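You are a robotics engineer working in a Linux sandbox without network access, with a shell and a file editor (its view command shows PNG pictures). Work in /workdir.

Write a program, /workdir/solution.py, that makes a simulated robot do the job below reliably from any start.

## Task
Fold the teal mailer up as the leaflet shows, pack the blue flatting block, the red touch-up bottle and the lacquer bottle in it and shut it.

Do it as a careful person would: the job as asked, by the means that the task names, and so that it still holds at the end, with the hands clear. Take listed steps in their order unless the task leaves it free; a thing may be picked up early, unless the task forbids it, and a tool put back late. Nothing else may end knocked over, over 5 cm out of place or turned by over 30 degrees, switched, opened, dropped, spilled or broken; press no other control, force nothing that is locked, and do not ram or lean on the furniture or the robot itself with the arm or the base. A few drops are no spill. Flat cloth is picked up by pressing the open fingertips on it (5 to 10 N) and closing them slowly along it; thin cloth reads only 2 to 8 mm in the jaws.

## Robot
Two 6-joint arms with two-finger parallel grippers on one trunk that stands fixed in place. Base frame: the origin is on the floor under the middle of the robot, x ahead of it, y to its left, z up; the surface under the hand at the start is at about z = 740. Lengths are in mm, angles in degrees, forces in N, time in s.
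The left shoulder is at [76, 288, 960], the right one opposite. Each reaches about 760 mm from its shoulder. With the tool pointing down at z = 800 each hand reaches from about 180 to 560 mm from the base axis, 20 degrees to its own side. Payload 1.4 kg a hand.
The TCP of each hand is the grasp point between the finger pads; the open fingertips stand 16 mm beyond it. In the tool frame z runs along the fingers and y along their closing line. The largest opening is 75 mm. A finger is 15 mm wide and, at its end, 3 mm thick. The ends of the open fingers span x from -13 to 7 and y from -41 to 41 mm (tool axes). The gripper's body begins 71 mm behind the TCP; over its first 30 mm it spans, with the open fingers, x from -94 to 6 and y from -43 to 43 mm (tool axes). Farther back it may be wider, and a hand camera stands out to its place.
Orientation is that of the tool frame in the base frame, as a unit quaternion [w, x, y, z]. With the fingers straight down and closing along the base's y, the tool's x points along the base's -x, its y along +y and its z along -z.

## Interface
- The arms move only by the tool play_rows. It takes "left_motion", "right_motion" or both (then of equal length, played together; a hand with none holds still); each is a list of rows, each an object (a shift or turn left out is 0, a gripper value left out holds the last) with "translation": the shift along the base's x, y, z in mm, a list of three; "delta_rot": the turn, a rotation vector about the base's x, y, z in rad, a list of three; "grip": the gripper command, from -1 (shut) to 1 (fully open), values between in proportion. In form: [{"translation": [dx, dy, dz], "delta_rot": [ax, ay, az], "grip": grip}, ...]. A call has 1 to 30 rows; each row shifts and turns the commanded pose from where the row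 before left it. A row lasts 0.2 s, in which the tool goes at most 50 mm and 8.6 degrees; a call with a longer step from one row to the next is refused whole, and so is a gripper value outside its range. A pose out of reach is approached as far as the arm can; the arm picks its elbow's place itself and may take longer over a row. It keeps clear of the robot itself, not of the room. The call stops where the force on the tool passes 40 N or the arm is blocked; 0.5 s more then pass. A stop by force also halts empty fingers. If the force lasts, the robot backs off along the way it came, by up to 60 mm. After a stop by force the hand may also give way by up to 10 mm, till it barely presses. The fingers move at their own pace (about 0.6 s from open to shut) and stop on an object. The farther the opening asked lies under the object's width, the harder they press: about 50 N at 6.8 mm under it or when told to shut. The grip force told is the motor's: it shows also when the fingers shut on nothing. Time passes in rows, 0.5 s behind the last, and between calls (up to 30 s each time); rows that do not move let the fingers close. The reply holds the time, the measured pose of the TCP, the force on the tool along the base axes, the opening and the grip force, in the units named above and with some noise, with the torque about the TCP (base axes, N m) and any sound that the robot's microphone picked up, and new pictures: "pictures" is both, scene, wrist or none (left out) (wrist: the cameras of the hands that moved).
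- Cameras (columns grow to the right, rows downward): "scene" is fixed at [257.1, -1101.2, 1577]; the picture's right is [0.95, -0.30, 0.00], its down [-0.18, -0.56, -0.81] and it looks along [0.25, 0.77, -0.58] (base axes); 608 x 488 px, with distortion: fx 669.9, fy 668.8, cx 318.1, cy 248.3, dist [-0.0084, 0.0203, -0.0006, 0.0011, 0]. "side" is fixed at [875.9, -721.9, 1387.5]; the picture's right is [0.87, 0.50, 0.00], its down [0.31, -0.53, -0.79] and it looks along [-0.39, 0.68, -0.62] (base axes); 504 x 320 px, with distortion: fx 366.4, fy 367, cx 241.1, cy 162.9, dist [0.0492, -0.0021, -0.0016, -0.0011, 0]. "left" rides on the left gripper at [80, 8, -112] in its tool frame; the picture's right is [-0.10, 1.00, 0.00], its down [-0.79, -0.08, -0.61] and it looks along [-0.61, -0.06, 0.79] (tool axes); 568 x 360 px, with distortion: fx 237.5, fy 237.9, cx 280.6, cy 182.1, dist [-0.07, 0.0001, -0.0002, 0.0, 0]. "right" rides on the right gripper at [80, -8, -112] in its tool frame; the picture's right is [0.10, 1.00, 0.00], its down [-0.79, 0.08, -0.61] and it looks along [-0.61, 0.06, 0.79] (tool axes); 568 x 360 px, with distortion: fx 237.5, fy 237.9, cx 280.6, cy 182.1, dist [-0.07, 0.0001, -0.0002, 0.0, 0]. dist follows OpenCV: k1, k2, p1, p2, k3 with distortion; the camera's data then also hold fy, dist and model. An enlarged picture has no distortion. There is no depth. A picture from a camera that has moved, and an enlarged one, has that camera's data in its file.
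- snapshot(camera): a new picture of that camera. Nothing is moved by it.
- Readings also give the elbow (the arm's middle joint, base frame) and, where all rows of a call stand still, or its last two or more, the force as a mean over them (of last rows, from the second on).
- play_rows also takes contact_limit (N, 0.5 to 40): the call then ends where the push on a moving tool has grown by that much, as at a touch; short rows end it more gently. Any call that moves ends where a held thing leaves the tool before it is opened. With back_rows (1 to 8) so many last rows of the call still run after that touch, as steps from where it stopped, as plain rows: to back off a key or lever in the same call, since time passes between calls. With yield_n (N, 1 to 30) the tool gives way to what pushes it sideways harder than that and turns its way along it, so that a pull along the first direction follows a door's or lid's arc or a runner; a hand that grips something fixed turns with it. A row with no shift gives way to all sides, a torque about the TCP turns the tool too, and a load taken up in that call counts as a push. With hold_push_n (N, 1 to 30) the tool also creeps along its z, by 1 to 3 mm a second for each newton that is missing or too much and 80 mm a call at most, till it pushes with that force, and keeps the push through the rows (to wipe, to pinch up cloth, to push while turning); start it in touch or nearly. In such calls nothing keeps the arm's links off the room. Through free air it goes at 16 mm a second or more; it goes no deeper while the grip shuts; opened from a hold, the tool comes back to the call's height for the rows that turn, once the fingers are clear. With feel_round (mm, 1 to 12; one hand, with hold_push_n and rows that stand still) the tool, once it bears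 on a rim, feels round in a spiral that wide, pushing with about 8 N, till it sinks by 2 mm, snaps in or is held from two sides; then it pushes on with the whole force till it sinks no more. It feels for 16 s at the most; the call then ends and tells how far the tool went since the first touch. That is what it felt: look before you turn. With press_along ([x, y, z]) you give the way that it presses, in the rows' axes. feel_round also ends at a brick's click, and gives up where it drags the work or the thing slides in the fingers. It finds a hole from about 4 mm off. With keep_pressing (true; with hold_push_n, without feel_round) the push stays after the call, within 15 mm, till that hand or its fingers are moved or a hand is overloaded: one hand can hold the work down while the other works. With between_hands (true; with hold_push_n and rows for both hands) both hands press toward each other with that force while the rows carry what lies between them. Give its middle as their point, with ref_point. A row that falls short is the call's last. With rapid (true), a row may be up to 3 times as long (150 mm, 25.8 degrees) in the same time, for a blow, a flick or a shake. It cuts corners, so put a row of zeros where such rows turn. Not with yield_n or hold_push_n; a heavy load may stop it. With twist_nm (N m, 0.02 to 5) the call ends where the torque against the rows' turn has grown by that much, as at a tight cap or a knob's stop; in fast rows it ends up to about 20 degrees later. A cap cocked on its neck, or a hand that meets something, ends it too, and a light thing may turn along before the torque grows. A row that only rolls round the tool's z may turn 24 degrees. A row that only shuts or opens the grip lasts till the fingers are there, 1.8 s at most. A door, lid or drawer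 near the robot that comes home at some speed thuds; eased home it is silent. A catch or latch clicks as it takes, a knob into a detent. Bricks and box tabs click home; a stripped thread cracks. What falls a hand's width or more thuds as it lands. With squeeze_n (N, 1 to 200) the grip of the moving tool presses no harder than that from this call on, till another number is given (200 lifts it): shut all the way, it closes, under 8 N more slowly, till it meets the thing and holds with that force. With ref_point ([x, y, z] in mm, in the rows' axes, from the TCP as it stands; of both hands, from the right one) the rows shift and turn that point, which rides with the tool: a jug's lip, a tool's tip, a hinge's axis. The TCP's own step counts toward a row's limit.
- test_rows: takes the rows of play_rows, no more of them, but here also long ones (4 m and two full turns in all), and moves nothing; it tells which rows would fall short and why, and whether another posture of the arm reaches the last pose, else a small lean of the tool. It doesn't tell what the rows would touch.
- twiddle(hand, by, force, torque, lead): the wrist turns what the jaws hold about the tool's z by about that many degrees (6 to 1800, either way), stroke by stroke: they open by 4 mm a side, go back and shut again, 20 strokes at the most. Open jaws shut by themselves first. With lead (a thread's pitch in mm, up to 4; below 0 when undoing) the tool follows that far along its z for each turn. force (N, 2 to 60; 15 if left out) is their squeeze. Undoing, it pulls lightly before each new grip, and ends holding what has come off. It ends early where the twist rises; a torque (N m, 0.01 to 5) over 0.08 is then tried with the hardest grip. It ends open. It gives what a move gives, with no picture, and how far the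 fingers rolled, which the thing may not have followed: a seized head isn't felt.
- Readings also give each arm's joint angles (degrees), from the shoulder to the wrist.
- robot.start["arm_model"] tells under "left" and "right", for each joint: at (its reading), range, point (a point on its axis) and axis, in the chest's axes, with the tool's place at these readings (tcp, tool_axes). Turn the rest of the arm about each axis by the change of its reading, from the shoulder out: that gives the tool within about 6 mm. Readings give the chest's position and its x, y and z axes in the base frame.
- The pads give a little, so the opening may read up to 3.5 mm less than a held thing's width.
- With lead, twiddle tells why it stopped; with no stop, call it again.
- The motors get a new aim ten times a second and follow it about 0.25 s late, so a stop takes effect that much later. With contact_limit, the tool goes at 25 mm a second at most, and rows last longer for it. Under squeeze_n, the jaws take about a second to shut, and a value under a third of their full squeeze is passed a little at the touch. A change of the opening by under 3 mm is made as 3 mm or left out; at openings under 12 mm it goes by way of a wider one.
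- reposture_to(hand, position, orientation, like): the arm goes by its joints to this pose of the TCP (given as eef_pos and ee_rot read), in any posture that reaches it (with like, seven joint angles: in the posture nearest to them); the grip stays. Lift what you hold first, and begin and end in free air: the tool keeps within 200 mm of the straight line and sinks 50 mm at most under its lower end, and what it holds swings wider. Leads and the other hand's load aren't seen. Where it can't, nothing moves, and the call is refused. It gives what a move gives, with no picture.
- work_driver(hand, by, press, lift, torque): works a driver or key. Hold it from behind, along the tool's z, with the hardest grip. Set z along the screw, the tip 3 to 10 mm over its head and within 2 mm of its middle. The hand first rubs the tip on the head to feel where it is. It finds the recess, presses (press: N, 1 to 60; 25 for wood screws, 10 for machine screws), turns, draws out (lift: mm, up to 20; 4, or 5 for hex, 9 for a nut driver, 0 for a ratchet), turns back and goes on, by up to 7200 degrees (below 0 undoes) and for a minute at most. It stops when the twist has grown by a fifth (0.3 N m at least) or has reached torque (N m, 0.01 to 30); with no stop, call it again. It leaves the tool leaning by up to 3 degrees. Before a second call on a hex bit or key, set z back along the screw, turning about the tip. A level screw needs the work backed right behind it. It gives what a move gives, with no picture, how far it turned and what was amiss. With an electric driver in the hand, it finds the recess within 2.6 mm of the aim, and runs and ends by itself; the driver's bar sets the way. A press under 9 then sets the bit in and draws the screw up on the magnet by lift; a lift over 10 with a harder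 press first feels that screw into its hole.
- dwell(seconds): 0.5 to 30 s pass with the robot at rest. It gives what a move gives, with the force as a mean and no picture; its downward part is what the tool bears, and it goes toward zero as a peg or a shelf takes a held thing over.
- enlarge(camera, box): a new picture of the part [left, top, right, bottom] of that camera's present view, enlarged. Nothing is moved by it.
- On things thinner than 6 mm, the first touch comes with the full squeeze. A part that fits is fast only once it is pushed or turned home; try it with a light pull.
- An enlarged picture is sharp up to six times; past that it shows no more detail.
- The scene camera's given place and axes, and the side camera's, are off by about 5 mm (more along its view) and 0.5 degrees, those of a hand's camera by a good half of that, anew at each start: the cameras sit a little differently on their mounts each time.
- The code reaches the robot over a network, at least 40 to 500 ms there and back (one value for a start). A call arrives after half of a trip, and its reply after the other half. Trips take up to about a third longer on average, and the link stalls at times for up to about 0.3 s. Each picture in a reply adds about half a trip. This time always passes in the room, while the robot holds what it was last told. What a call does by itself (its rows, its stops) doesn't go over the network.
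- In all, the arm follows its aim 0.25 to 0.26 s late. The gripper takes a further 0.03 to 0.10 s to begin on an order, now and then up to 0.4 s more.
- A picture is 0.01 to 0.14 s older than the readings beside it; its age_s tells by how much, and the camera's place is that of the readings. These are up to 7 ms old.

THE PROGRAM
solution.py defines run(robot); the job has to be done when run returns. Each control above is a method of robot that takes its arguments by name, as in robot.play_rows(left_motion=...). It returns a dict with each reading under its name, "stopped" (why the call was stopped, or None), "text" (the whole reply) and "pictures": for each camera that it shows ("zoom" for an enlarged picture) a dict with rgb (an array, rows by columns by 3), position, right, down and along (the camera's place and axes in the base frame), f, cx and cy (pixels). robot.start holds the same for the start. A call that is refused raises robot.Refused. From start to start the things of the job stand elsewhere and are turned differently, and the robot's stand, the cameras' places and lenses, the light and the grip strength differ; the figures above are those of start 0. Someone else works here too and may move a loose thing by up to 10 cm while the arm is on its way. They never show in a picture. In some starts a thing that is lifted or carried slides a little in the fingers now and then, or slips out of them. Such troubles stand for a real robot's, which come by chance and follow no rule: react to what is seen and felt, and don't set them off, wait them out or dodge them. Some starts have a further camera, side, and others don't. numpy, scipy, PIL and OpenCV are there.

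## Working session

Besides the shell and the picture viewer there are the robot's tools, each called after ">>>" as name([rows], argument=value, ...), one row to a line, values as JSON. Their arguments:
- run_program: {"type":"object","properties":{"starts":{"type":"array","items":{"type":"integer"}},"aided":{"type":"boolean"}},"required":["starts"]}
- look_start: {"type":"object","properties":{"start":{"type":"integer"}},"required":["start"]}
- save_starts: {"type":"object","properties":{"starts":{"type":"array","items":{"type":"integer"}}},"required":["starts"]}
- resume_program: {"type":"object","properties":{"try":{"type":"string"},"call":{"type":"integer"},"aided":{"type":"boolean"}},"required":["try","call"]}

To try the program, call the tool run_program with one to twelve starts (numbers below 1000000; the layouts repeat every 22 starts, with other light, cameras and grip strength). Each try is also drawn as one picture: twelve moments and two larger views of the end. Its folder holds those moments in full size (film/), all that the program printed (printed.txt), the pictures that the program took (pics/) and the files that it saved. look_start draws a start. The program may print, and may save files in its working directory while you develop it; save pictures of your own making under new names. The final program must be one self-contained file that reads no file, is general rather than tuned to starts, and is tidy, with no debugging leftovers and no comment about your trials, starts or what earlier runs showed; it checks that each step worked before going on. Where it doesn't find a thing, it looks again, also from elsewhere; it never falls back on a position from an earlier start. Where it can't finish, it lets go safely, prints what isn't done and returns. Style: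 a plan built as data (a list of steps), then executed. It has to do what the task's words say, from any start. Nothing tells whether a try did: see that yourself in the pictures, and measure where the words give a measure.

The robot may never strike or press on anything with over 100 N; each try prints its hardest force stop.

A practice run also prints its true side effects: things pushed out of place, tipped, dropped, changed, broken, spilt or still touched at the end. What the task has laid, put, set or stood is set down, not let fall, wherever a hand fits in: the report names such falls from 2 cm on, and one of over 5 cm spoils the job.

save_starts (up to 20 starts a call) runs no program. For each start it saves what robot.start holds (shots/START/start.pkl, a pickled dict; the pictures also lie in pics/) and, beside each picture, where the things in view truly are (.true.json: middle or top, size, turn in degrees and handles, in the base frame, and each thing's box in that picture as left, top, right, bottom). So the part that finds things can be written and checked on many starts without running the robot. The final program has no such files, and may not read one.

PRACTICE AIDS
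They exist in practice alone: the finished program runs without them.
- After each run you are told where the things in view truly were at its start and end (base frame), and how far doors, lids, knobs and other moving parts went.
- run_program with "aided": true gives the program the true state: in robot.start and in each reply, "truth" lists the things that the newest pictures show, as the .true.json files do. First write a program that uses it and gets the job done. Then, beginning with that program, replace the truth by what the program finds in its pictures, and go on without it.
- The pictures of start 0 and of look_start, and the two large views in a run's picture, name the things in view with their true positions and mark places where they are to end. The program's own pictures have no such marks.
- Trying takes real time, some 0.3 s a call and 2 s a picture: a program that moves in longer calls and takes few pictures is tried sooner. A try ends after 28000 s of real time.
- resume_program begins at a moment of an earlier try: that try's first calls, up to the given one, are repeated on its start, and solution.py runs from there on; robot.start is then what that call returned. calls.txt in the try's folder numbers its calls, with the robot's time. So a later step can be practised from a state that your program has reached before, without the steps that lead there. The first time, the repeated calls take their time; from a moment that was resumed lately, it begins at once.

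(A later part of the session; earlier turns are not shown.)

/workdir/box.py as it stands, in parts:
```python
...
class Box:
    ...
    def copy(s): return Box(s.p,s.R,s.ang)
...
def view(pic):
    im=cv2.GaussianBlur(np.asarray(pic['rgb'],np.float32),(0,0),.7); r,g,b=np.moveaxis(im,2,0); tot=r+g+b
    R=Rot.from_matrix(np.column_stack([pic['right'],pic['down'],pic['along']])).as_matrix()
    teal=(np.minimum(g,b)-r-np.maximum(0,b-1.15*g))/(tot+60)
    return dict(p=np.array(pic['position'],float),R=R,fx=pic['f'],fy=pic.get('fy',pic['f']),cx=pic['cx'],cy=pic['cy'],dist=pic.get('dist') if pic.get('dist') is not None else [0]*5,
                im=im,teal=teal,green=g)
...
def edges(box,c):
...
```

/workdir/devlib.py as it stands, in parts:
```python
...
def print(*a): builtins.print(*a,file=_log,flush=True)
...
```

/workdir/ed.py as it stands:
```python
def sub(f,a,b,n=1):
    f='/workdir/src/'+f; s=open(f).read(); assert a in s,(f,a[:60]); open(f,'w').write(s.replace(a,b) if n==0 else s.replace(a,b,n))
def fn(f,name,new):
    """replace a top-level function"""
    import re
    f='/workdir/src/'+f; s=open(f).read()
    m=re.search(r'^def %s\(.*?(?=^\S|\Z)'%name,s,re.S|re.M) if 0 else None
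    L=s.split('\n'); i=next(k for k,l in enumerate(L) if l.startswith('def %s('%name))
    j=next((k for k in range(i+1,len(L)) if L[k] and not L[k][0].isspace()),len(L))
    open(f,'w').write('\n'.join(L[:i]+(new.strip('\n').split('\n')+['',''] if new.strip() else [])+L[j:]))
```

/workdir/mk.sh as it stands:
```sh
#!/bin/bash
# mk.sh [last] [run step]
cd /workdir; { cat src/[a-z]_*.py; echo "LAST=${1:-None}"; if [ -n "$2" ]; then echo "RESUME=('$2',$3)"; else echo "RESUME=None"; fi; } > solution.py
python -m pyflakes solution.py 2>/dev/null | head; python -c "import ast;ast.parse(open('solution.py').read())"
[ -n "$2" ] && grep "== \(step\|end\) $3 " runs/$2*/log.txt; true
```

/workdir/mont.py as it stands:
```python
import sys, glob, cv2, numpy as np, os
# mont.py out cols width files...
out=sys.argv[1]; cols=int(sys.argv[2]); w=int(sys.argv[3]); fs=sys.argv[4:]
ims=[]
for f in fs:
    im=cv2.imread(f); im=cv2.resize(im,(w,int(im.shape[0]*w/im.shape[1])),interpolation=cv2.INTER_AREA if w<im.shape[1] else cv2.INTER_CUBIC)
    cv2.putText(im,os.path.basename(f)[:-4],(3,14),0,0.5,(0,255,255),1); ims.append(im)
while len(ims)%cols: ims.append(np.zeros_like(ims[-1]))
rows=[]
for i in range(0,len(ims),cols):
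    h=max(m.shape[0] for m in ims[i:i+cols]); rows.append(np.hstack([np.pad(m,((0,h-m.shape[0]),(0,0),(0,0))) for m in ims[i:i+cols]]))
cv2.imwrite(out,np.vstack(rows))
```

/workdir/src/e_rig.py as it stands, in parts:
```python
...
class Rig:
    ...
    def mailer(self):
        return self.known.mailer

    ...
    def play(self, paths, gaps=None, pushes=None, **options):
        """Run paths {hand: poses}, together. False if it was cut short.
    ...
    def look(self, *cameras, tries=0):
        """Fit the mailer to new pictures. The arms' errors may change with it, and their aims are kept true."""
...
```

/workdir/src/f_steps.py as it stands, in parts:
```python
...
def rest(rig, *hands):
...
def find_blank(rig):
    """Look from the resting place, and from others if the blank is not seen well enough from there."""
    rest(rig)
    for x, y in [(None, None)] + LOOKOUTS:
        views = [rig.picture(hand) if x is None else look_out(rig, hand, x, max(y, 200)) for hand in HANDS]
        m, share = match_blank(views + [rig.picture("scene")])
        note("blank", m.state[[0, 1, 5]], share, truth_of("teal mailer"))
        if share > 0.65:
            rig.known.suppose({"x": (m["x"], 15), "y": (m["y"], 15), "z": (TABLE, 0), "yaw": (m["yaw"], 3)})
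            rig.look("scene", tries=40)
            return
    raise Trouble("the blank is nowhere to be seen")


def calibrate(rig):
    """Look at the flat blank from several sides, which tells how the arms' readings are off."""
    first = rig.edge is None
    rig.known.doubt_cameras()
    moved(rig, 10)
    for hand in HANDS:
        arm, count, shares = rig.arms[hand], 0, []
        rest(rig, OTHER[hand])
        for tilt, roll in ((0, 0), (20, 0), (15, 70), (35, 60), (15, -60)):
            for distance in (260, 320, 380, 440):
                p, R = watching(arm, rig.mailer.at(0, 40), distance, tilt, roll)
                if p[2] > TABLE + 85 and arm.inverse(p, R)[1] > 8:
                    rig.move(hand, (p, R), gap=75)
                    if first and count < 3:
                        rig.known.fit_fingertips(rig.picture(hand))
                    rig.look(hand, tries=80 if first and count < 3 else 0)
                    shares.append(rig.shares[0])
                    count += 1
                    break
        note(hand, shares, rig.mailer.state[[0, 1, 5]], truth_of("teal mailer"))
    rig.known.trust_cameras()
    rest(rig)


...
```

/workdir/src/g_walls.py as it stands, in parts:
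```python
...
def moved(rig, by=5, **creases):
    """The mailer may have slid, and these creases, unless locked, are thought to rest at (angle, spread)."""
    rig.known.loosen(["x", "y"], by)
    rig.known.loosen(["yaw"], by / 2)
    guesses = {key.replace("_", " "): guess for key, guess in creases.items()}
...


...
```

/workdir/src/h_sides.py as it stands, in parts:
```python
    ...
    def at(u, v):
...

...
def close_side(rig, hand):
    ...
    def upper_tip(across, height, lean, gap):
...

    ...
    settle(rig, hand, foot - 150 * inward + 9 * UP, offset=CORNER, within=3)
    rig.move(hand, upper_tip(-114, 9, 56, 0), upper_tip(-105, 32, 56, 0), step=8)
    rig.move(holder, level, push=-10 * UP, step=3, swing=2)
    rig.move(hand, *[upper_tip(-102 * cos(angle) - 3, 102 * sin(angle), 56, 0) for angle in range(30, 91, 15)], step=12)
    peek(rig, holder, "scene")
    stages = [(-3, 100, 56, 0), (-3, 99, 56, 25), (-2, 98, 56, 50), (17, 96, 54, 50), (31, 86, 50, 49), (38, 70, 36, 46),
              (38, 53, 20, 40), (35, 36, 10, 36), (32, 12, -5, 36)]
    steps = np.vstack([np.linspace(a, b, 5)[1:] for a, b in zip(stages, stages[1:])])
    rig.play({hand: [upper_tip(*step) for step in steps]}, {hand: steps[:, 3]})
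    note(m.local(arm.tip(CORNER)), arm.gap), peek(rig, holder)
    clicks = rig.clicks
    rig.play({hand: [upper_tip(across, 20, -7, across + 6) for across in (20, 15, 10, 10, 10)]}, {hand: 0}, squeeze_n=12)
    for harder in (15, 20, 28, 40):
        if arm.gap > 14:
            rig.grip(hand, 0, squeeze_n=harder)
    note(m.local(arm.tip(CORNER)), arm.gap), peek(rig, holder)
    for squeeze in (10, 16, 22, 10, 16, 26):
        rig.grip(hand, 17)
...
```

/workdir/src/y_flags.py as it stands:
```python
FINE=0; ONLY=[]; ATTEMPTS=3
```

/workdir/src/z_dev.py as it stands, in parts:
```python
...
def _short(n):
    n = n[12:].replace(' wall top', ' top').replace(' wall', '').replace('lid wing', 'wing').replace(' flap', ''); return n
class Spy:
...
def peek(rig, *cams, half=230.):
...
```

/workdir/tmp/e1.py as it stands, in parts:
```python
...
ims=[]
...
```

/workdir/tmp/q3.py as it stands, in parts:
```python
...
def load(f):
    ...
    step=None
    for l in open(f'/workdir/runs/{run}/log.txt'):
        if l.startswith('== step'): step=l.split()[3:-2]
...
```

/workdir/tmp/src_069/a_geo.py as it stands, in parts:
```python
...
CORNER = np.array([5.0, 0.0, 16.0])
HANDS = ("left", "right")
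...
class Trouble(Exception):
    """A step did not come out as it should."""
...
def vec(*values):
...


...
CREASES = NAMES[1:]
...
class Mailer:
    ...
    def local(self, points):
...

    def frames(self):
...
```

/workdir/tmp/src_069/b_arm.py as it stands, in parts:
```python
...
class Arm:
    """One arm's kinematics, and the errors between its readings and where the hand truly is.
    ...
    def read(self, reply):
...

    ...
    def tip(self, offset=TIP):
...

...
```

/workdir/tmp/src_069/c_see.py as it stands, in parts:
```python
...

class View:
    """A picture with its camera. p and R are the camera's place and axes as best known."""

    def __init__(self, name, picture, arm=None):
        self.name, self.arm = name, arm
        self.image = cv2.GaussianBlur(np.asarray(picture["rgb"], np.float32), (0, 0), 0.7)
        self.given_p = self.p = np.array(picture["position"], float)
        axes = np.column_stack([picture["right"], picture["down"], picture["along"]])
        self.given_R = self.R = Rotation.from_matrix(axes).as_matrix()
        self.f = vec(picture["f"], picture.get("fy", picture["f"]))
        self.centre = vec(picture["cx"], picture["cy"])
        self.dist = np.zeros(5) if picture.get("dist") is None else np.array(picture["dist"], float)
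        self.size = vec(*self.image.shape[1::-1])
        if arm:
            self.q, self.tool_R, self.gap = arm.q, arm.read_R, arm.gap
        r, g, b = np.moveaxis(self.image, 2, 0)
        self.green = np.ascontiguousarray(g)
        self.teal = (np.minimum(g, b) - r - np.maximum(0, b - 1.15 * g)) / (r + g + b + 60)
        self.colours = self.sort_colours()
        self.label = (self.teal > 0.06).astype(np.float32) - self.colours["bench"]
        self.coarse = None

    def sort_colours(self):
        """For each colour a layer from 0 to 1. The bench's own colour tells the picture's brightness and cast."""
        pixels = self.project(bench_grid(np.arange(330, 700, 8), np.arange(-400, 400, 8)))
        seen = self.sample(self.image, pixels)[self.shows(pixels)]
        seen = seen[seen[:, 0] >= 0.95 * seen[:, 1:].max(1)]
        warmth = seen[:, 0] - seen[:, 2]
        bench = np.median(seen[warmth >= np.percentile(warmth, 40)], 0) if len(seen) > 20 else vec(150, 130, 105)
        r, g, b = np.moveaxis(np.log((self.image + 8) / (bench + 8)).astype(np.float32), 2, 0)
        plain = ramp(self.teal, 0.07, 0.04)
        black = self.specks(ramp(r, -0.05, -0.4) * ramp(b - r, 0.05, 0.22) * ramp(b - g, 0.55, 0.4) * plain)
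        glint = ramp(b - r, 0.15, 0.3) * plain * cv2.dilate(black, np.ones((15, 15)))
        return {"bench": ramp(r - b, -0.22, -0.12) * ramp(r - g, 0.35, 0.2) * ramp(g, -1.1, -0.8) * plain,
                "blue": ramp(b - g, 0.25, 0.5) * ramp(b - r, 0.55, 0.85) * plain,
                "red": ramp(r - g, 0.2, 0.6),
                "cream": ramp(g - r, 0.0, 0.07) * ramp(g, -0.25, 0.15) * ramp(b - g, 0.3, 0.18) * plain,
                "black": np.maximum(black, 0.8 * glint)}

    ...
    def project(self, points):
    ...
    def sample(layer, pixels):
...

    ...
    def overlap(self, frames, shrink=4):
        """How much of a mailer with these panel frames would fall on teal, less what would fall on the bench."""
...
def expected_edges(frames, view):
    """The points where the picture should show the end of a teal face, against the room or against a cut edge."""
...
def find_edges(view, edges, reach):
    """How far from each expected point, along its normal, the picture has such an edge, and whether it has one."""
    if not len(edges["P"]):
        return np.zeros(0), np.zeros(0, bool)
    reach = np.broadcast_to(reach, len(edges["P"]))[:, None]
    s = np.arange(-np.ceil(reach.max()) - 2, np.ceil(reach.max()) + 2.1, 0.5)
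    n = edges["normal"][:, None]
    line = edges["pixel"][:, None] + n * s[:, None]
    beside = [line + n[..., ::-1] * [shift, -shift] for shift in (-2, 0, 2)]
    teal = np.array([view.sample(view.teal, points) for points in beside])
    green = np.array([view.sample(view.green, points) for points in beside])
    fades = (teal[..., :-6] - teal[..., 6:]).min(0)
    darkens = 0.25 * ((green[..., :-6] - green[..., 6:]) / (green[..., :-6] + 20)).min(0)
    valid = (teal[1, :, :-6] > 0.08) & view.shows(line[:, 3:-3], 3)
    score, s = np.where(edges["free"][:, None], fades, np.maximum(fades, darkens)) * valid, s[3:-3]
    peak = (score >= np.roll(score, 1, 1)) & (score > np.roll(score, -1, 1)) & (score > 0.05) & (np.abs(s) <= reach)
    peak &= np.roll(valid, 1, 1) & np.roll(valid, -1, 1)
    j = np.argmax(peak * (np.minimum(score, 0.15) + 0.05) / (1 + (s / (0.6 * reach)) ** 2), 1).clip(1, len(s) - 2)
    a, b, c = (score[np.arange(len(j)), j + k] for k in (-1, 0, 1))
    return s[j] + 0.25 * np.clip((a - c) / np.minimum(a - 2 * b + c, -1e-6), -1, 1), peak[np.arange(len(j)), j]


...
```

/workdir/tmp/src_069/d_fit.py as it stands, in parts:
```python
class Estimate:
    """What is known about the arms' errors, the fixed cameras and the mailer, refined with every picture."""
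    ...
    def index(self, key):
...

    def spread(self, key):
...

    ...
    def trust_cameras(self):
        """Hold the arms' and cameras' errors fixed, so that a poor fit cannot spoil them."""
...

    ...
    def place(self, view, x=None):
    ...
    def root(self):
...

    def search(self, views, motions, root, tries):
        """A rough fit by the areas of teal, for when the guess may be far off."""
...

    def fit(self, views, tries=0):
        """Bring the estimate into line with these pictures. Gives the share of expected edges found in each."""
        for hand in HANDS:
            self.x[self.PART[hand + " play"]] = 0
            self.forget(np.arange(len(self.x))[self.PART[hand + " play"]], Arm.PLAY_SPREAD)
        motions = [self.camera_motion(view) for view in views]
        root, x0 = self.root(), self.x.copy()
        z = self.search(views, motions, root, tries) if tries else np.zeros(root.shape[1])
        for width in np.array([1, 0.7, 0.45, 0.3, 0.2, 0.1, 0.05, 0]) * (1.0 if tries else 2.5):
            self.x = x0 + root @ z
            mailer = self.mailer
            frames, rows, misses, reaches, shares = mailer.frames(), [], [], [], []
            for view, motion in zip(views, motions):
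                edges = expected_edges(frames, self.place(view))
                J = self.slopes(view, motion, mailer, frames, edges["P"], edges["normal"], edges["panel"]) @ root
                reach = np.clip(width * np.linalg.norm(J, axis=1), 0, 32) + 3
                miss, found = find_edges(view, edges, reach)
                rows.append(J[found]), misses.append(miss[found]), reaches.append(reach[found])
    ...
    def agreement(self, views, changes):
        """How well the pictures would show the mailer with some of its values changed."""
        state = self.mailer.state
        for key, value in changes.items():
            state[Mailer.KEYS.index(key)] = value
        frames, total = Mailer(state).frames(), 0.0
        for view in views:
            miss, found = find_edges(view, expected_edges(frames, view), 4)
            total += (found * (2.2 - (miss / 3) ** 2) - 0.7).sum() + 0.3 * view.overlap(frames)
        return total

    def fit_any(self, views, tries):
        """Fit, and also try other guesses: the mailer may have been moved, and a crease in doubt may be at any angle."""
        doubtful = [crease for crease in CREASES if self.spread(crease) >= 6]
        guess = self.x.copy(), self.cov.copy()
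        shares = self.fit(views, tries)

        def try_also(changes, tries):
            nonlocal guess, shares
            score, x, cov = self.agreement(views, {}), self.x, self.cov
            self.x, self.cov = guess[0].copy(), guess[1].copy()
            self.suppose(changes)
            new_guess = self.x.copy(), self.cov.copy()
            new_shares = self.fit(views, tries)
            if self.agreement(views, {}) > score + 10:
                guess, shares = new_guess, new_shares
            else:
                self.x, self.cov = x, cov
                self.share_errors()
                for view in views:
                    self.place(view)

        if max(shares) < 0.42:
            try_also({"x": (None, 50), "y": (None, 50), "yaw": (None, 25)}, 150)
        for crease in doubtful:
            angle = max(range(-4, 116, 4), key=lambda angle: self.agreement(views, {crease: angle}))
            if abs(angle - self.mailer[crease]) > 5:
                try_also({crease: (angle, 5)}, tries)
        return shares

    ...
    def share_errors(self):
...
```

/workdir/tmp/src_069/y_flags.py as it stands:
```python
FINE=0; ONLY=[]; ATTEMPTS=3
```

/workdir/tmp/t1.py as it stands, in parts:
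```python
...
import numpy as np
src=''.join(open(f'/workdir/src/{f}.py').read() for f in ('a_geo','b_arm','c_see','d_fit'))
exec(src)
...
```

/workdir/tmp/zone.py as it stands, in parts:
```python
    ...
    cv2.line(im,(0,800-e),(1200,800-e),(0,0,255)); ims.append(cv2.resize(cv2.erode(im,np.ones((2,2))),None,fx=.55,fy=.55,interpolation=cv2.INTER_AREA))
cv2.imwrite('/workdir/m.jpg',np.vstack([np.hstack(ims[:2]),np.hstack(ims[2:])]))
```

```bash
cd /workdir; cp -r src tmp/src_071; cat > tmp/ev.py <<'E'
# ev.py srcdir glob : refit stored looks, list crease errors
import pickle,glob,sys,os,time
os.environ['OMP_NUM_THREADS']=os.environ['OPENBLAS_NUM_THREADS']='1'
import numpy as np
S=sys.argv[1]
exec(''.join(open(f'/workdir/{S}/{f}.py').read() for f in ('a_geo','b_arm','c_see','d_fit')))
cv2.setNumThreads(1)
def note(*a): pass
def short(n): return n[12:].replace(' wall top', ' top').replace(' wall', '').replace('lid wing', 'wing').replace(' flap', '')
files=sorted(f for g in sys.argv[2:] for f in glob.glob('/workdir/runs/'+g))
errs=[];sh=[];t0=time.time()
for f in files:
    k=pickle.load(open(f,'rb')); n=f.split('/')[-2].split('start')[1]
    st=pickle.load(open(f'/workdir/shots/{n}/start.pkl','rb'))
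    arms={h:Arm(h,st) for h in HANDS}; e=Estimate(arms); e.x,e.cov=k['x'][0].copy(),k['x'][1].copy(); e.share_errors()
    views=[]
    for name,pic,q,R in zip(k['names'],k['pics'],k['q'],k['tool']):
        if pic is None: continue
        if name in HANDS: arms[name].q,arms[name].read_R=q,R
        views.append(e.place(View(name,pic,arms.get(name))))
    free=[c for c in CREASES if e.spread(c)>2.5]
    shares=e.fit_any(views,k['k'].get('tries',0)); sh.append(np.mean(shares)); m=e.mailer
    tr={short(n):t['now'] for n,t in k['truth'].items() if 'now' in t}
    d={c:(round(m[c]),round(tr[c])) for c in free if c in tr}
    errs+=[abs(a-b) for a,b in d.values()]
    bad={c:v for c,v in d.items() if abs(v[0]-v[1])>7}
    if bad: print(f[14:],np.round(shares,2),bad,flush=True)
errs=np.array(errs); print(S,len(files),'share %.2f'%np.mean(sh),'n',len(errs),'med %.1f'%np.median(errs),'>4:',(errs>4).sum(),'>7:',(errs>7).sum(),'%.0fs'%(time.time()-t0))
E
python - <<'E'
exec(open('/workdir/ed.py').read())
sub('c_see.py','''        r, g, b = np.moveaxis(self.image, 2, 0)
        self.green = np.ascontiguousarray(g)
        self.teal = (np.minimum(g, b) - r - np.maximum(0, b - 1.15 * g)) / (r + g + b + 60)
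        self.colours = self.sort_colours()
''','''        bench = self.bench_colour()
        cast = np.clip(bench / bench[1] / BENCH_HUE, 0.9, 1.1).astype(np.float32)
        r, g, b = np.moveaxis(self.image / cast, 2, 0)
        self.green = np.ascontiguousarray(g)
        self.teal = (np.minimum(g, b) - r - np.maximum(0, b - 1.15 * g)) / (r + g + b + 60)
        self.colours = self.sort_colours(bench)
''')
sub('c_see.py','''    def sort_colours(self):
        """For each colour a layer from 0 to 1. The bench's own colour tells the picture's brightness and cast."""
''','''    def bench_colour(self):
        """The bench's own colour tells the picture's brightness and cast."""
''')
sub('c_see.py','''        bench = np.median(seen[warmth >= np.percentile(warmth, 40)], 0) if len(seen) > 20 else vec(150, 130, 105)
''','''        return np.median(seen[warmth >= np.percentile(warmth, 40)], 0) if len(seen) > 20 else 135 * BENCH_HUE

    def sort_colours(self, bench):
        """For each colour a layer from 0 to 1."""
''')
sub('c_see.py','''class View:''','''BENCH_HUE = vec(1.12, 1, 0.82)


class View:''')
sub('c_see.py','teal[1, :, :-6] > 0.08','teal[1, :, :-6] > 0.07')
sub('d_fit.py','''    def fit(self, views, tries=0):
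        """Bring the estimate into line with these pictures. Gives the share of expected edges found in each."""''','''    def fit(self, views, tries=0, start=None):
        """Bring the estimate into line with these pictures. Gives the share of expected edges found in each."""''')
sub('d_fit.py','''        z = self.search(views, motions, root, tries) if tries else np.zeros(root.shape[1])
        for width in np.array([1, 0.7, 0.45, 0.3, 0.2, 0.1, 0.05, 0]) * (1.0 if tries else 2.5):
''','''        if start is not None:
            z, doubt = np.linalg.lstsq(root, start - x0, rcond=None)[0], 0.25
        elif tries:
            z, doubt = self.search(views, motions, root, tries), 1.0
        else:
            z, doubt = np.zeros(root.shape[1]), 2.5
        for width in doubt * vec(1, 0.7, 0.45, 0.3, 0.2, 0.1, 0.05, 0):
''')
sub('d_fit.py','''        def try_also(changes, tries):''','''        def try_also(changes, tries=0, start=None):''')
sub('d_fit.py','new_shares = self.fit(views, tries)','new_shares = self.fit(views, tries, start)')
sub('d_fit.py','''                try_also({crease: (angle, 5)}, tries)''','''                start = self.x.copy()
                start[self.index(crease)] = angle
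                try_also({crease: (angle, 5)}, start=start)''')
E
(python tmp/ev.py tmp/src_071 '071*/k*.pkl' > tmp/e_old.txt 2>&1 &) ; python tmp/ev.py src '071*/k*.pkl' > tmp/e_new.txt 2>&1; sleep 5; cut -c1-170 tmp/e_old.txt; cut -c1-170 tmp/e_new.txt
```

```text
071_start0/k371.pkl [0.38 0.78] {'right back ear': (98, 86)}
071_start0/k506.pkl [0.79 0.72 0.3 ] {'left inner': (50, 40)}
071_start0/k524.pkl [0.78 0.45 0.61] {'left inner': (50, 40)}
071_start14/k710.pkl [0.74 0.76 0.38] {'tuck': (89, 70)}
071_start14/k723.pkl [0.71 0.83 0.4 ] {'tuck': (88, 70)}
071_start17/k306.pkl [0.6  0.56 0.52] {'front': (109, 80)}
071_start17/k316.pkl [0.67 0.65 0.51] {'front': (108, 80)}
071_start17/k746.pkl [0.53 0.64 0.05] {'lid': (104, 83)}
071_start5/k360.pkl [0.32 0.41] {'left front ear': (73, 93)}
071_start5/k381.pkl [0.29 0.44] {'left front ear': (73, 93)}
071_start5/k608.pkl [0.83 0.76 0.11] {'right inner': (30, 2)}
tmp/src_071 161 share 0.60 n 152 med 1.0 >4: 19 >7: 11 248s
071_start0/k371.pkl [0.42 0.83] {'right back ear': (98, 86)}
071_start0/k506.pkl [0.82 0.8  0.31] {'left inner': (50, 40)}
071_start0/k524.pkl [0.83 0.56 0.55] {'left inner': (50, 40)}
071_start14/k710.pkl [0.75 0.77 0.59] {'tuck': (89, 70)}
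071_start14/k723.pkl [0.72 0.83 0.6 ] {'tuck': (88, 70)}
071_start17/k268.pkl [0.69 0.62 0.59] {'front': (109, 81)}
071_start17/k278.pkl [0.71 0.67 0.58] {'front': (109, 81)}
071_start17/k306.pkl [0.65 0.56 0.52] {'front': (109, 80)}
071_start17/k316.pkl [0.69 0.65 0.51] {'front': (108, 80)}
071_start17/k746.pkl [0.3  0.66 0.22] {'lid': (104, 83)}
071_start5/k360.pkl [0.33 0.43] {'left front ear': (73, 93)}
071_start5/k381.pkl [0.29 0.45] {'left front ear': (73, 93)}
071_start5/k608.pkl [0.82 0.81 0.11] {'right inner': (34, 2)}
src 161 share 0.65 n 152 med 1.0 >4: 20 >7: 13 244s
```

```bash
cd /workdir; cat > tmp/ev1.py <<'E'
import pickle,glob,sys,os,time
import numpy as np
exec(''.join(open(f'/workdir/src/{f}.py').read() for f in ('a_geo','b_arm','c_see','d_fit')))
def note(*a): pass
f='/workdir/runs/'+sys.argv[1]; crease=sys.argv[2]; show=float(sys.argv[3])
k=pickle.load(open(f,'rb')); n=f.split('/')[-2].split('start')[1]
st=pickle.load(open(f'/workdir/shots/{n}/start.pkl','rb'))
arms={h:Arm(h,st) for h in HANDS}; e=Estimate(arms); e.x,e.cov=k['x'][0].copy(),k['x'][1].copy(); e.share_errors()
views=[]
for name,pic,q,R in zip(k['names'],k['pics'],k['q'],k['tool']):
    if name in HANDS: arms[name].q,arms[name].read_R=q,R
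    views.append(e.place(View(name,pic,arms.get(name))))
print('prior',e.mailer[crease],e.spread(crease))
print(e.fit(views,k['k'].get('tries',0)),e.mailer[crease],e.mailer.state[[0,1,5]])
for v in views: print(v.name,[(a,round(e.agreement([v],{crease:a}))) for a in range(68,116,4)])
e.x[e.index(crease)]=show; ims=[]
for v in views:
    ed=expected_edges(e.mailer.frames(),v); d,ok=find_edges(v,ed,4)
    im=cv2.resize(v.image[...,::-1].clip(0,255).astype(np.uint8),None,fx=3,fy=3,interpolation=cv2.INTER_CUBIC)
    for p,o in zip(ed['pixel'],ok): cv2.circle(im,(round(3*p[0]+1),round(3*p[1]+1)),1,(0,255,255) if o else (0,0,255),-1)
    c=np.clip((3*v.project(e.mailer.at(0,-10,35))).astype(int),[280,350],np.array(im.shape[1::-1])-[280,350]); ims.append(im[c[1]-350:c[1]+350,c[0]-280:c[0]+280])
cv2.imwrite('/workdir/m.jpg',np.hstack(ims))
E
python tmp/ev1.py 071_start17/k268.pkl front 81
```

```text
prior 82.0 6.0
[np.float64(0.7712082262210797), np.float64(0.6104417670682731), np.float64(0.6739130434782609)] 80.34393266448396 [394.58056149 -14.88567102 -95.29372732]
left [(68, 728), (72, 634), (76, 628), (80, 793), (84, 733), (88, 704), (92, 680), (96, 682), (100, 685), (104, 685), (108, 712), (112, 720)]
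right [(68, 553), (72, 567), (76, 580), (80, 574), (84, 603), (88, 615), (92, 619), (96, 623), (100, 605), (104, 605), (108, 632), (112, 631)]
scene [(68, 862), (72, 915), (76, 947), (80, 964), (84, 982), (88, 975), (92, 970), (96, 993), (100, 992), (104, 992), (108, 988), (112, 979)]
```

View /workdir/m.jpg

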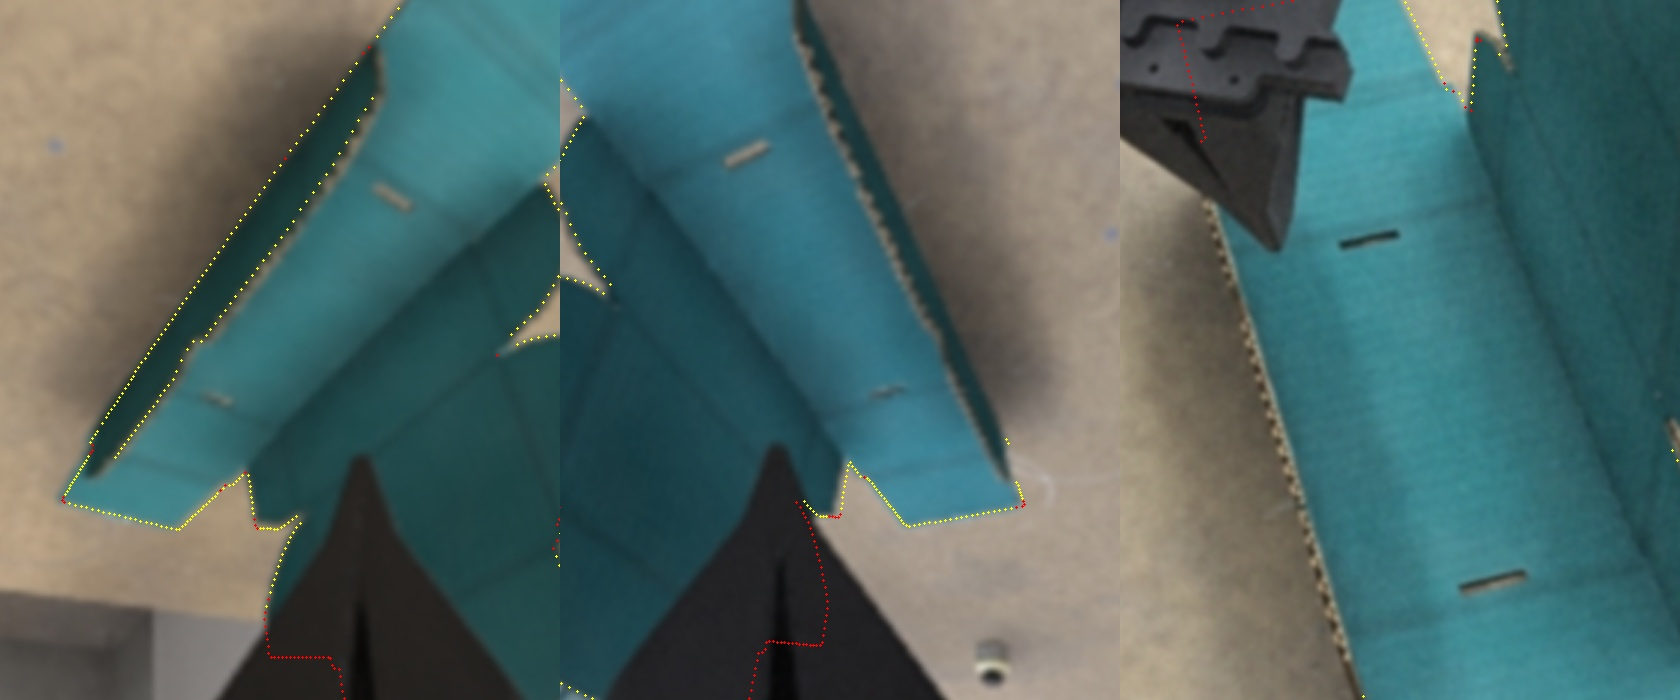

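```bash
cd /workdir; python - <<'E'
exec(open('/workdir/ed.py').read())
sub('d_fit.py','''            miss, found = find_edges(view, expected_edges(frames, view), 4)
            total += (found * (2.2 - (miss / 3) ** 2) - 0.7).sum() + 0.3 * view.overlap(frames)
''','''            edges = expected_edges(frames, view)
            miss, found = find_edges(view, edges, 4)
            unhidden = np.abs(view.sample(view.label, edges["pixel"][None])[0]) if len(miss) else 0
            total += np.where(found, 1.5 - (miss / 3) ** 2, -0.4 - 1.2 * unhidden).sum() + 0.3 * view.overlap(frames)
''')
E
python tmp/ev1.py 071_start17/k268.pkl front 81 | tail -3; sed -i 's/range(68,116,4)/range(68,116,4)/' tmp/ev1.py; python tmp/ev1.py 071_start17/k746.pkl lid 83; W=200 ./sh 071_start17 "== step 18" 30
```

```text
left [(68, 735), (72, 642), (76, 621), (80, 800), (84, 739), (88, 669), (92, 647), (96, 652), (100, 661), (104, 663), (108, 692), (112, 707)]
right [(68, 564), (72, 578), (76, 590), (80, 589), (84, 614), (88, 579), (92, 587), (96, 592), (100, 577), (104, 581), (108, 612), (112, 611)]
scene [(68, 791), (72, 871), (76, 924), (80, 941), (84, 959), (88, 950), (92, 947), (96, 934), (100, 931), (104, 928), (108, 918), (112, 905)]
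prior 88.0 6.0
[np.float64(0.30808080808080807), np.float64(0.645320197044335), np.float64(0.20754716981132076)] 86.48142638366022 [358.01401524  -7.85196156 -87.53795029]
left [(68, -6), (72, 3), (76, 28), (80, 85), (84, 30), (88, 28), (92, 35), (96, 37), (100, 39), (104, 40), (108, 42), (112, 44)]
right [(68, 180), (72, 185), (76, 196), (80, 216), (84, 245), (88, 257), (92, 259), (96, 261), (100, 262), (104, 263), (108, 264), (112, 265)]
scene [(68, -13), (72, -13), (76, -14), (80, 4), (84, 25), (88, -3), (92, -15), (96, -18), (100, -18), (104, 41), (108, 40), (112, 40)]
== step 18 shut the lid call 704
-- back_up [] 704
[-8.4 53.6 29.6]
look 710 [0.78 0.73] [376.8 -3.5 -91. ] front=90 back=90 lid=3 tuck=44 LW=91 RW=90 | true [372, -5] y-90 back=90 front=90 LW=92
-- shut_lid [] 710
lag [-0. 0.5 -2.6] 33.9
peek 716 [372, -5] y-90 back=90 front=90 LW=92 lid=2 tuck=47
lag [ 0.7 -1.2 -5. ] 46.8
peek 718 [372, -5] y-90 back=90 front=90 LW=92 lid=6 tuck=62
lag [ 0.7 0.3 -3.7] 46.8
peek 720 [372, -5] y-90 back=91 front=90 LW=92 lid=12 RW=95 tuck=88
lag [ 0.6 1.7 -0.8] 47.1
peek 722 [372, -5] y-90 back=91 front=90 LW=92 lid=28 RW=95 tuck=103
lag [ 2.3 -3.3 -2.7] 47.1
peek 724 [372, -5] y-90 back=91 front=90 LW=92 lid=35 RW=95 tuck=116
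lag [ 2.1 -2.7 -1.3] 46.5
peek 726 [372, -5] y-90 back=91 front=90 LW=92 lid=49 RW=95 tuck=119
lag [ 2.8 -4.4 -6.4] 42.9
peek 728 [371, -5] y-90 back=91 front=90 LW=92 lid=53 RW=95 tuck=122
# 729 stopped in row 4 (right hand): the held thing left the tool
lag [ 3.7 -5.6 -7.6] 42.3
peek 730 [373, -4] y-91 back=91 front=90 LW=92 lid=62 RW=95 tuck=114
lag [ 5.1 -11. 5. ] 50.7
peek 732 [372, -3] y-91 back=90 front=88 LW=92 lid=80 RW=95 tuck=98
lag [ 1.6 -4.3 1.9] 60.9
peek 734 [353, -6] y-90 back=90 front=88 LW=92 lid=82 RW=95 tuck=96
lag [ 1.9 -4.2 -2.3] 63.9
peek 736 [351, -6] y-89 back=90 front=88 LW=92 lid=83 RW=95 tuck=95
```

View /workdir/m.jpg

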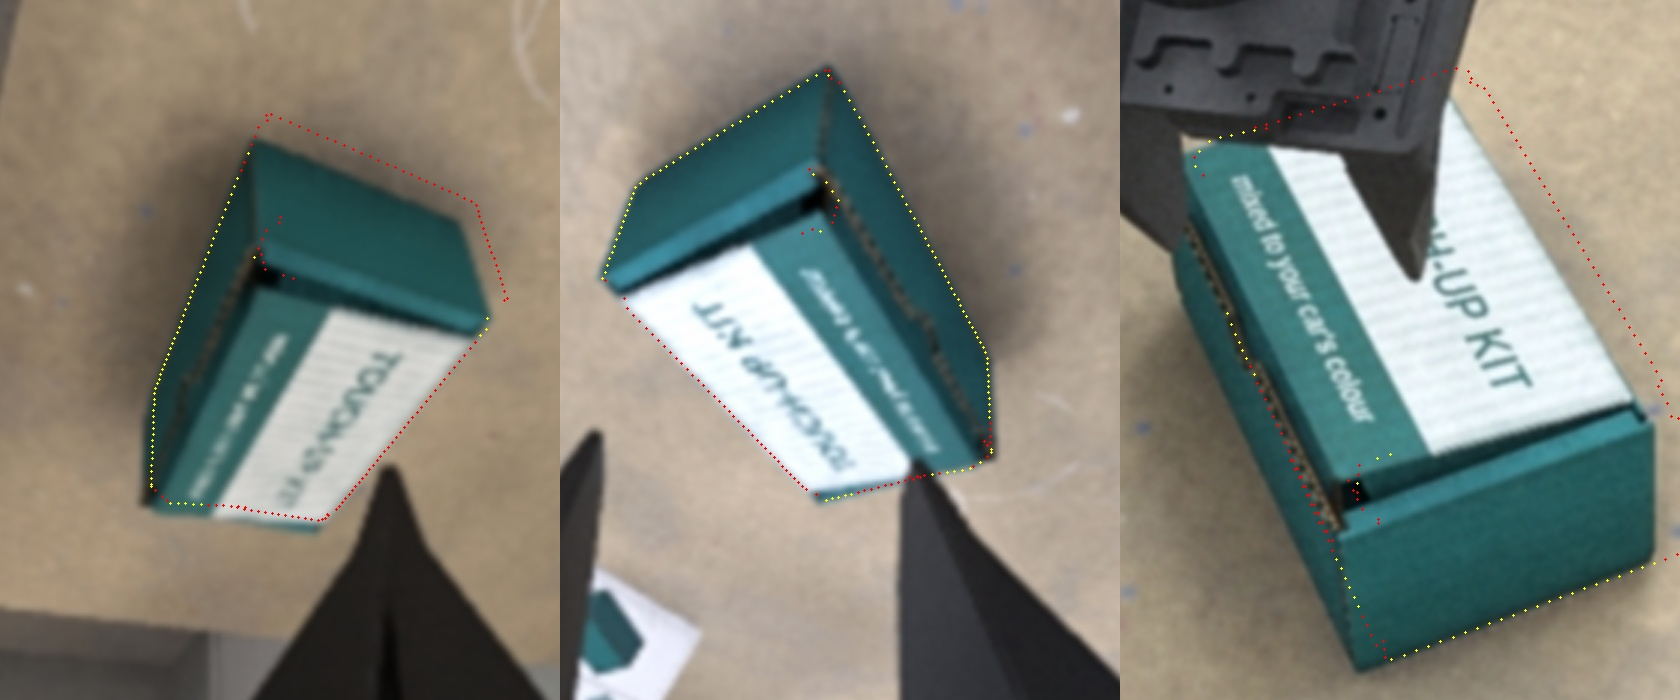

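```bash
cd /workdir; python - <<'E'
exec(open('/workdir/ed.py').read())
sub('h_sides.py','''    rig.play({hand: [upper_tip(*step) for step in steps]}, {hand: steps[:, 3]})
''','''    for part in np.split(steps, 8):  #DEV
        rig.play({hand: [upper_tip(*step) for step in part]}, {hand: part[:, 3]})
        note(part[-1], m.local(arm.tip(CORNER)), arm.force @ m.R), peek(rig, "side", hand)
    raise Trouble("x")
''')
sub('f_steps.py','''    moved(rig, 10)
    for hand in HANDS:
        arm, count, shares''','''    moved(rig, 10)
    rest(rig)
    rig.look("scene")
    for hand in HANDS:
        arm, count, shares''')
sub('f_steps.py','''    rig.known.trust_cameras()
    rest(rig)
''','''    rest(rig)
    rig.look("scene")
    note("scene", rig.shares, rig.known.x[36:42], rig.known.x[:6], rig.known.x[18:24])
    rig.known.trust_cameras()
''')
E
echo "FINE=0; ONLY=[]; ATTEMPTS=1" > src/y_flags.py; ./mk.sh 11 071_start0 10
```

```text
== step 10 fold the left side wall up and lock it call 422
```

>>> resume_program(try="071_start0", call=422, aided=true)

```text
start 0: the program ran to its end; ended at 917 s after 46 calls; force stops 0; side effects: none; picture: runs/072_start0/film.png
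truly, at the start (base frame, mm): teal mailer middle [500.0, -141.0, 741.0], turned -15.0 degrees; blue flatting block middle [496.0, -311.0, 750.0], turned -150.0 degrees; teal mailer inside top [501.0, -137.0, 743.0], turned -15.0 degrees; red touch-up bottle middle [708.0, 124.0, 760.0], turned 0.0 degrees; lacquer bottle middle [380.0, 35.0, 760.0], turned -9.0 degrees; teal mailer left front ear middle [379.0, -191.0, 741.0], turned to -0.0 degrees (shut 90.0, open 0.0); teal mailer left wall top middle [351.0, -101.0, 741.0], turned to -0.0 degrees (shut 90.0, open 0.0); teal mailer left outer wall middle [386.0, -110.0, 741.0], turned to -0.0 degrees (shut 90.0, open 0.0); teal mailer left inner wall middle [318.0, -92.0, 741.0], turned to -0.0 degrees (shut 90.0, open 0.0); teal mailer left lid wing middle [447.0, 40.0, 741.0], turned to 0.0 degrees (shut 90.0, open 0.0); teal mailer front wall middle [479.0, -219.0, 741.0], turned to 0.0 degrees (shut 90.0, open 0.0); teal mailer left back ear middle [421.0, -37.0, 741.0], turned to 0.0 degrees (shut 90.0, open 0.0); teal mailer lid middle [542.0, 15.0, 741.0], turned to -0.0 degrees (shut 90.0, open 0.0); teal mailer tuck flap middle [562.0, 88.0, 741.0], turned to -0.0 degrees (shut 90.0, open 0.0); teal mailer back wall middle [522.0, -62.0, 741.0], turned to -0.0 degrees (shut 90.0, open 0.0); teal mailer right front ear middle [580.0, -245.0, 741.0], turned to -0.0 degrees (shut 90.0, open 0.0)
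truly, at the end (base frame, mm): teal mailer middle [418.0, -14.0, 741.0], turned -99.0 degrees; blue flatting block middle [596.0, -342.0, 750.0], turned 175.0 degrees; teal mailer inside top [422.0, -15.0, 743.0], turned -99.0 degrees; red touch-up bottle middle [590.0, 426.0, 760.0], turned 29.0 degrees; lacquer bottle middle [394.0, 431.0, 760.0], turned 56.0 degrees; teal mailer left inner wall middle [437.0, 110.0, 820.0], turned to 22.7 degrees (shut 90.0, open 0.0); teal mailer right lid wing middle [453.0, -119.0, 853.0], turned to 0.3 degrees (shut 90.0, open 0.0); teal mailer left wall top middle [439.0, 120.0, 787.0], turned to 46.7 degrees (shut 90.0, open 0.0); teal mailer right wall top middle [405.0, -96.0, 806.0], turned to 90.8 degrees (shut 90.0, open 0.0); teal mailer right front ear middle [378.0, -91.0, 772.0], turned to 89.4 degrees (shut 90.0, open 0.0); teal mailer right outer wall middle [404.0, -99.0, 774.0], turned to 89.6 degrees (shut 90.0, open 0.0); teal mailer left lid wing middle [483.0, 75.0, 853.0], turned to 0.7 degrees (shut 90.0, open 0.0); teal mailer right inner wall middle [405.0, -92.0, 775.0], turned to 88.6 degrees (shut 90.0, open 0.0); teal mailer left outer wall middle [435.0, 95.0, 763.0], turned to 40.1 degrees (shut 90.0, open 0.0); teal mailer left front ear middle [404.0, 73.0, 772.0], turned to 86.8 degrees (shut 90.0, open 0.0); teal mailer right back ear middle [433.0, -100.0, 773.0], turned to 89.4 degrees (shut 90.0, open 0.0)
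truly, parts that move: teal mailer left front ear turns from 90 (shut) to 0 (open) degrees: -0 at the start, -21.2 to 145.2 on the way, 86.8 at the end; teal mailer left wall top turns from 90 (shut) to 0 (open) degrees: -0 at the start, -0.5 to 98.6 on the way, 46.7 at the end; teal mailer left outer wall turns from 90 (shut) to 0 (open) degrees: -0 at the start, -0.5 to 90.4 on the way, 40.1 at the end; teal mailer left inner wall turns from 90 (shut) to 0 (open) degrees: -0 at the start, -0.1 to 53.4 on the way, 22.7 at the end; teal mailer left lid wing turns from 90 (shut) to 0 (open) degrees: 0 at the start, 0 to 1.3 on the way, 0.7 at the end; teal mailer front wall turns from 90 (shut) to 0 (open) degrees: 0 at the start, -14.6 to 144.1 on the way, 90.4 at the end; teal mailer left back ear turns from 90 (shut) to 0 (open) degrees: 0 at the start, -22.3 to 160 on the way, 89.6 at the end; teal mailer lid turns from 90 (shut) to 0 (open) degrees: -0 at the start, -0.1 to 16.7 on the way, 1.4 at the end
Could not fold the left side wall up and lock it: x
```

```bash
cd /workdir; W=200 ./sh 072_start0 "-- close_side" 24; cd runs/072_start0; python ../../mont.py ../../m.jpg 4 430 $(ls v4*_side.jpg | sed -n 2,8p) $(ls v4*_left.jpg | sed -n 4,8p) && echo ok
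```

```text
-- close_side [left] 426
peek 435 [417, -14] y-99 front=90 LI=5 LO=84 LT=6
[-3. 99. 56. 25.] [-97.4 -8.1 90.1] [-0.8 -0.5 0.6]
peek 438 [417, -14] y-99 front=90 LI=4 LT=5
[-2. 98. 56. 50.] [-103.1 -7.6 80.2] [-0.5 -0.8 0.5]
peek 441 [417, -14] y-99 front=90 LI=4 LT=4
[17. 96. 54. 50.] [-90.5 -4.7 76. ] [-2.9 0.2 0.1]
peek 444 [417, -14] y-99 front=90 LI=9 LT=12
[31. 86. 50. 49.] [-79.1 -3.9 69.8] [-2.1 -1.3 1.2]
peek 447 [417, -14] y-99 front=90 LI=12 LT=39
[38. 70. 36. 46.] [-68.7 -2.6 62. ] [-1.6 -0.2 1. ]
peek 450 [417, -14] y-99 front=90 LI=10 LT=73
[38. 53. 20. 40.] [-68.3 -2.4 54.1] [-1.6 -0.6 1.1]
peek 453 [417, -14] y-99 front=90 LI=9 LT=98
[35. 36. 10. 36.] [-68. 0.8 47.7] [-0.9 -1. 2.7]
peek 456 [417, -15] y-99 front=90 LI=28 LT=98
[32. 12. -5. 36.] [-69.2 1.5 26.7] [-1.2 -2.9 3.6]
peek 459 [417, -15] y-99 back=88 front=90 LI=53 LT=98
FAILED 459 [close_side] Trouble('x') 
ok
```

View /workdir/m.jpg

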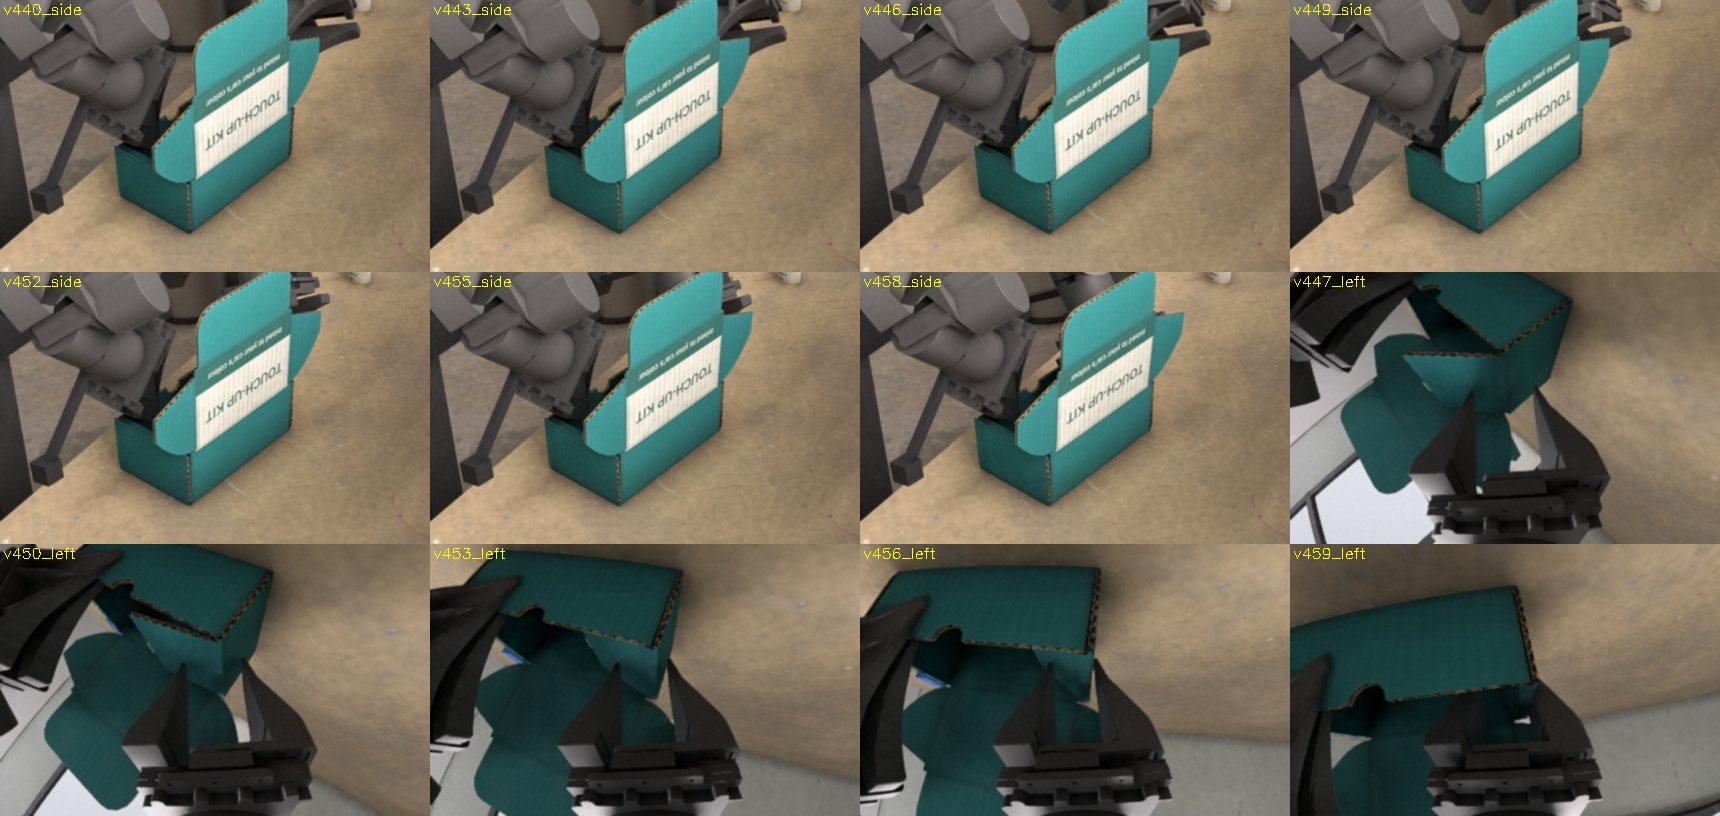

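```bash
cd /workdir; python - <<'E'
exec(open('/workdir/ed.py').read())
sub('h_sides.py','''    for part in np.split(steps, 8):  #DEV''','''    for part in np.split(steps, [22, 26]):  #DEV''')
sub('h_sides.py','''arm.force @ m.R), peek(rig, "side", hand)''','''arm.force @ m.R, rig.robot.last[hand + "_wrist_torque"], arm.q - arm.aim_q), peek(rig, "side", "scene", hand, holder)''')
E
./mk.sh 11 071_start0 10; sed -n 430,440p runs/071_start0/calls.txt | cut -c1-200; grep "  #" runs/071_start0/log.txt | sed -n 1,12p | cut -c1-200
```

```text
== step 10 fold the left side wall up and lock it call 422
430 866.4 s play_rows
431 867.5 s play_rows
432 870.2 s play_rows
433 871.9 s play_rows
434 875.6 s play_rows
435 875.9 s snapshot
436 876.5 s enlarge
437 883.6 s play_rows
438 884.9 s play_rows
439 885.4 s snapshot
440 887.5 s play_rows
```

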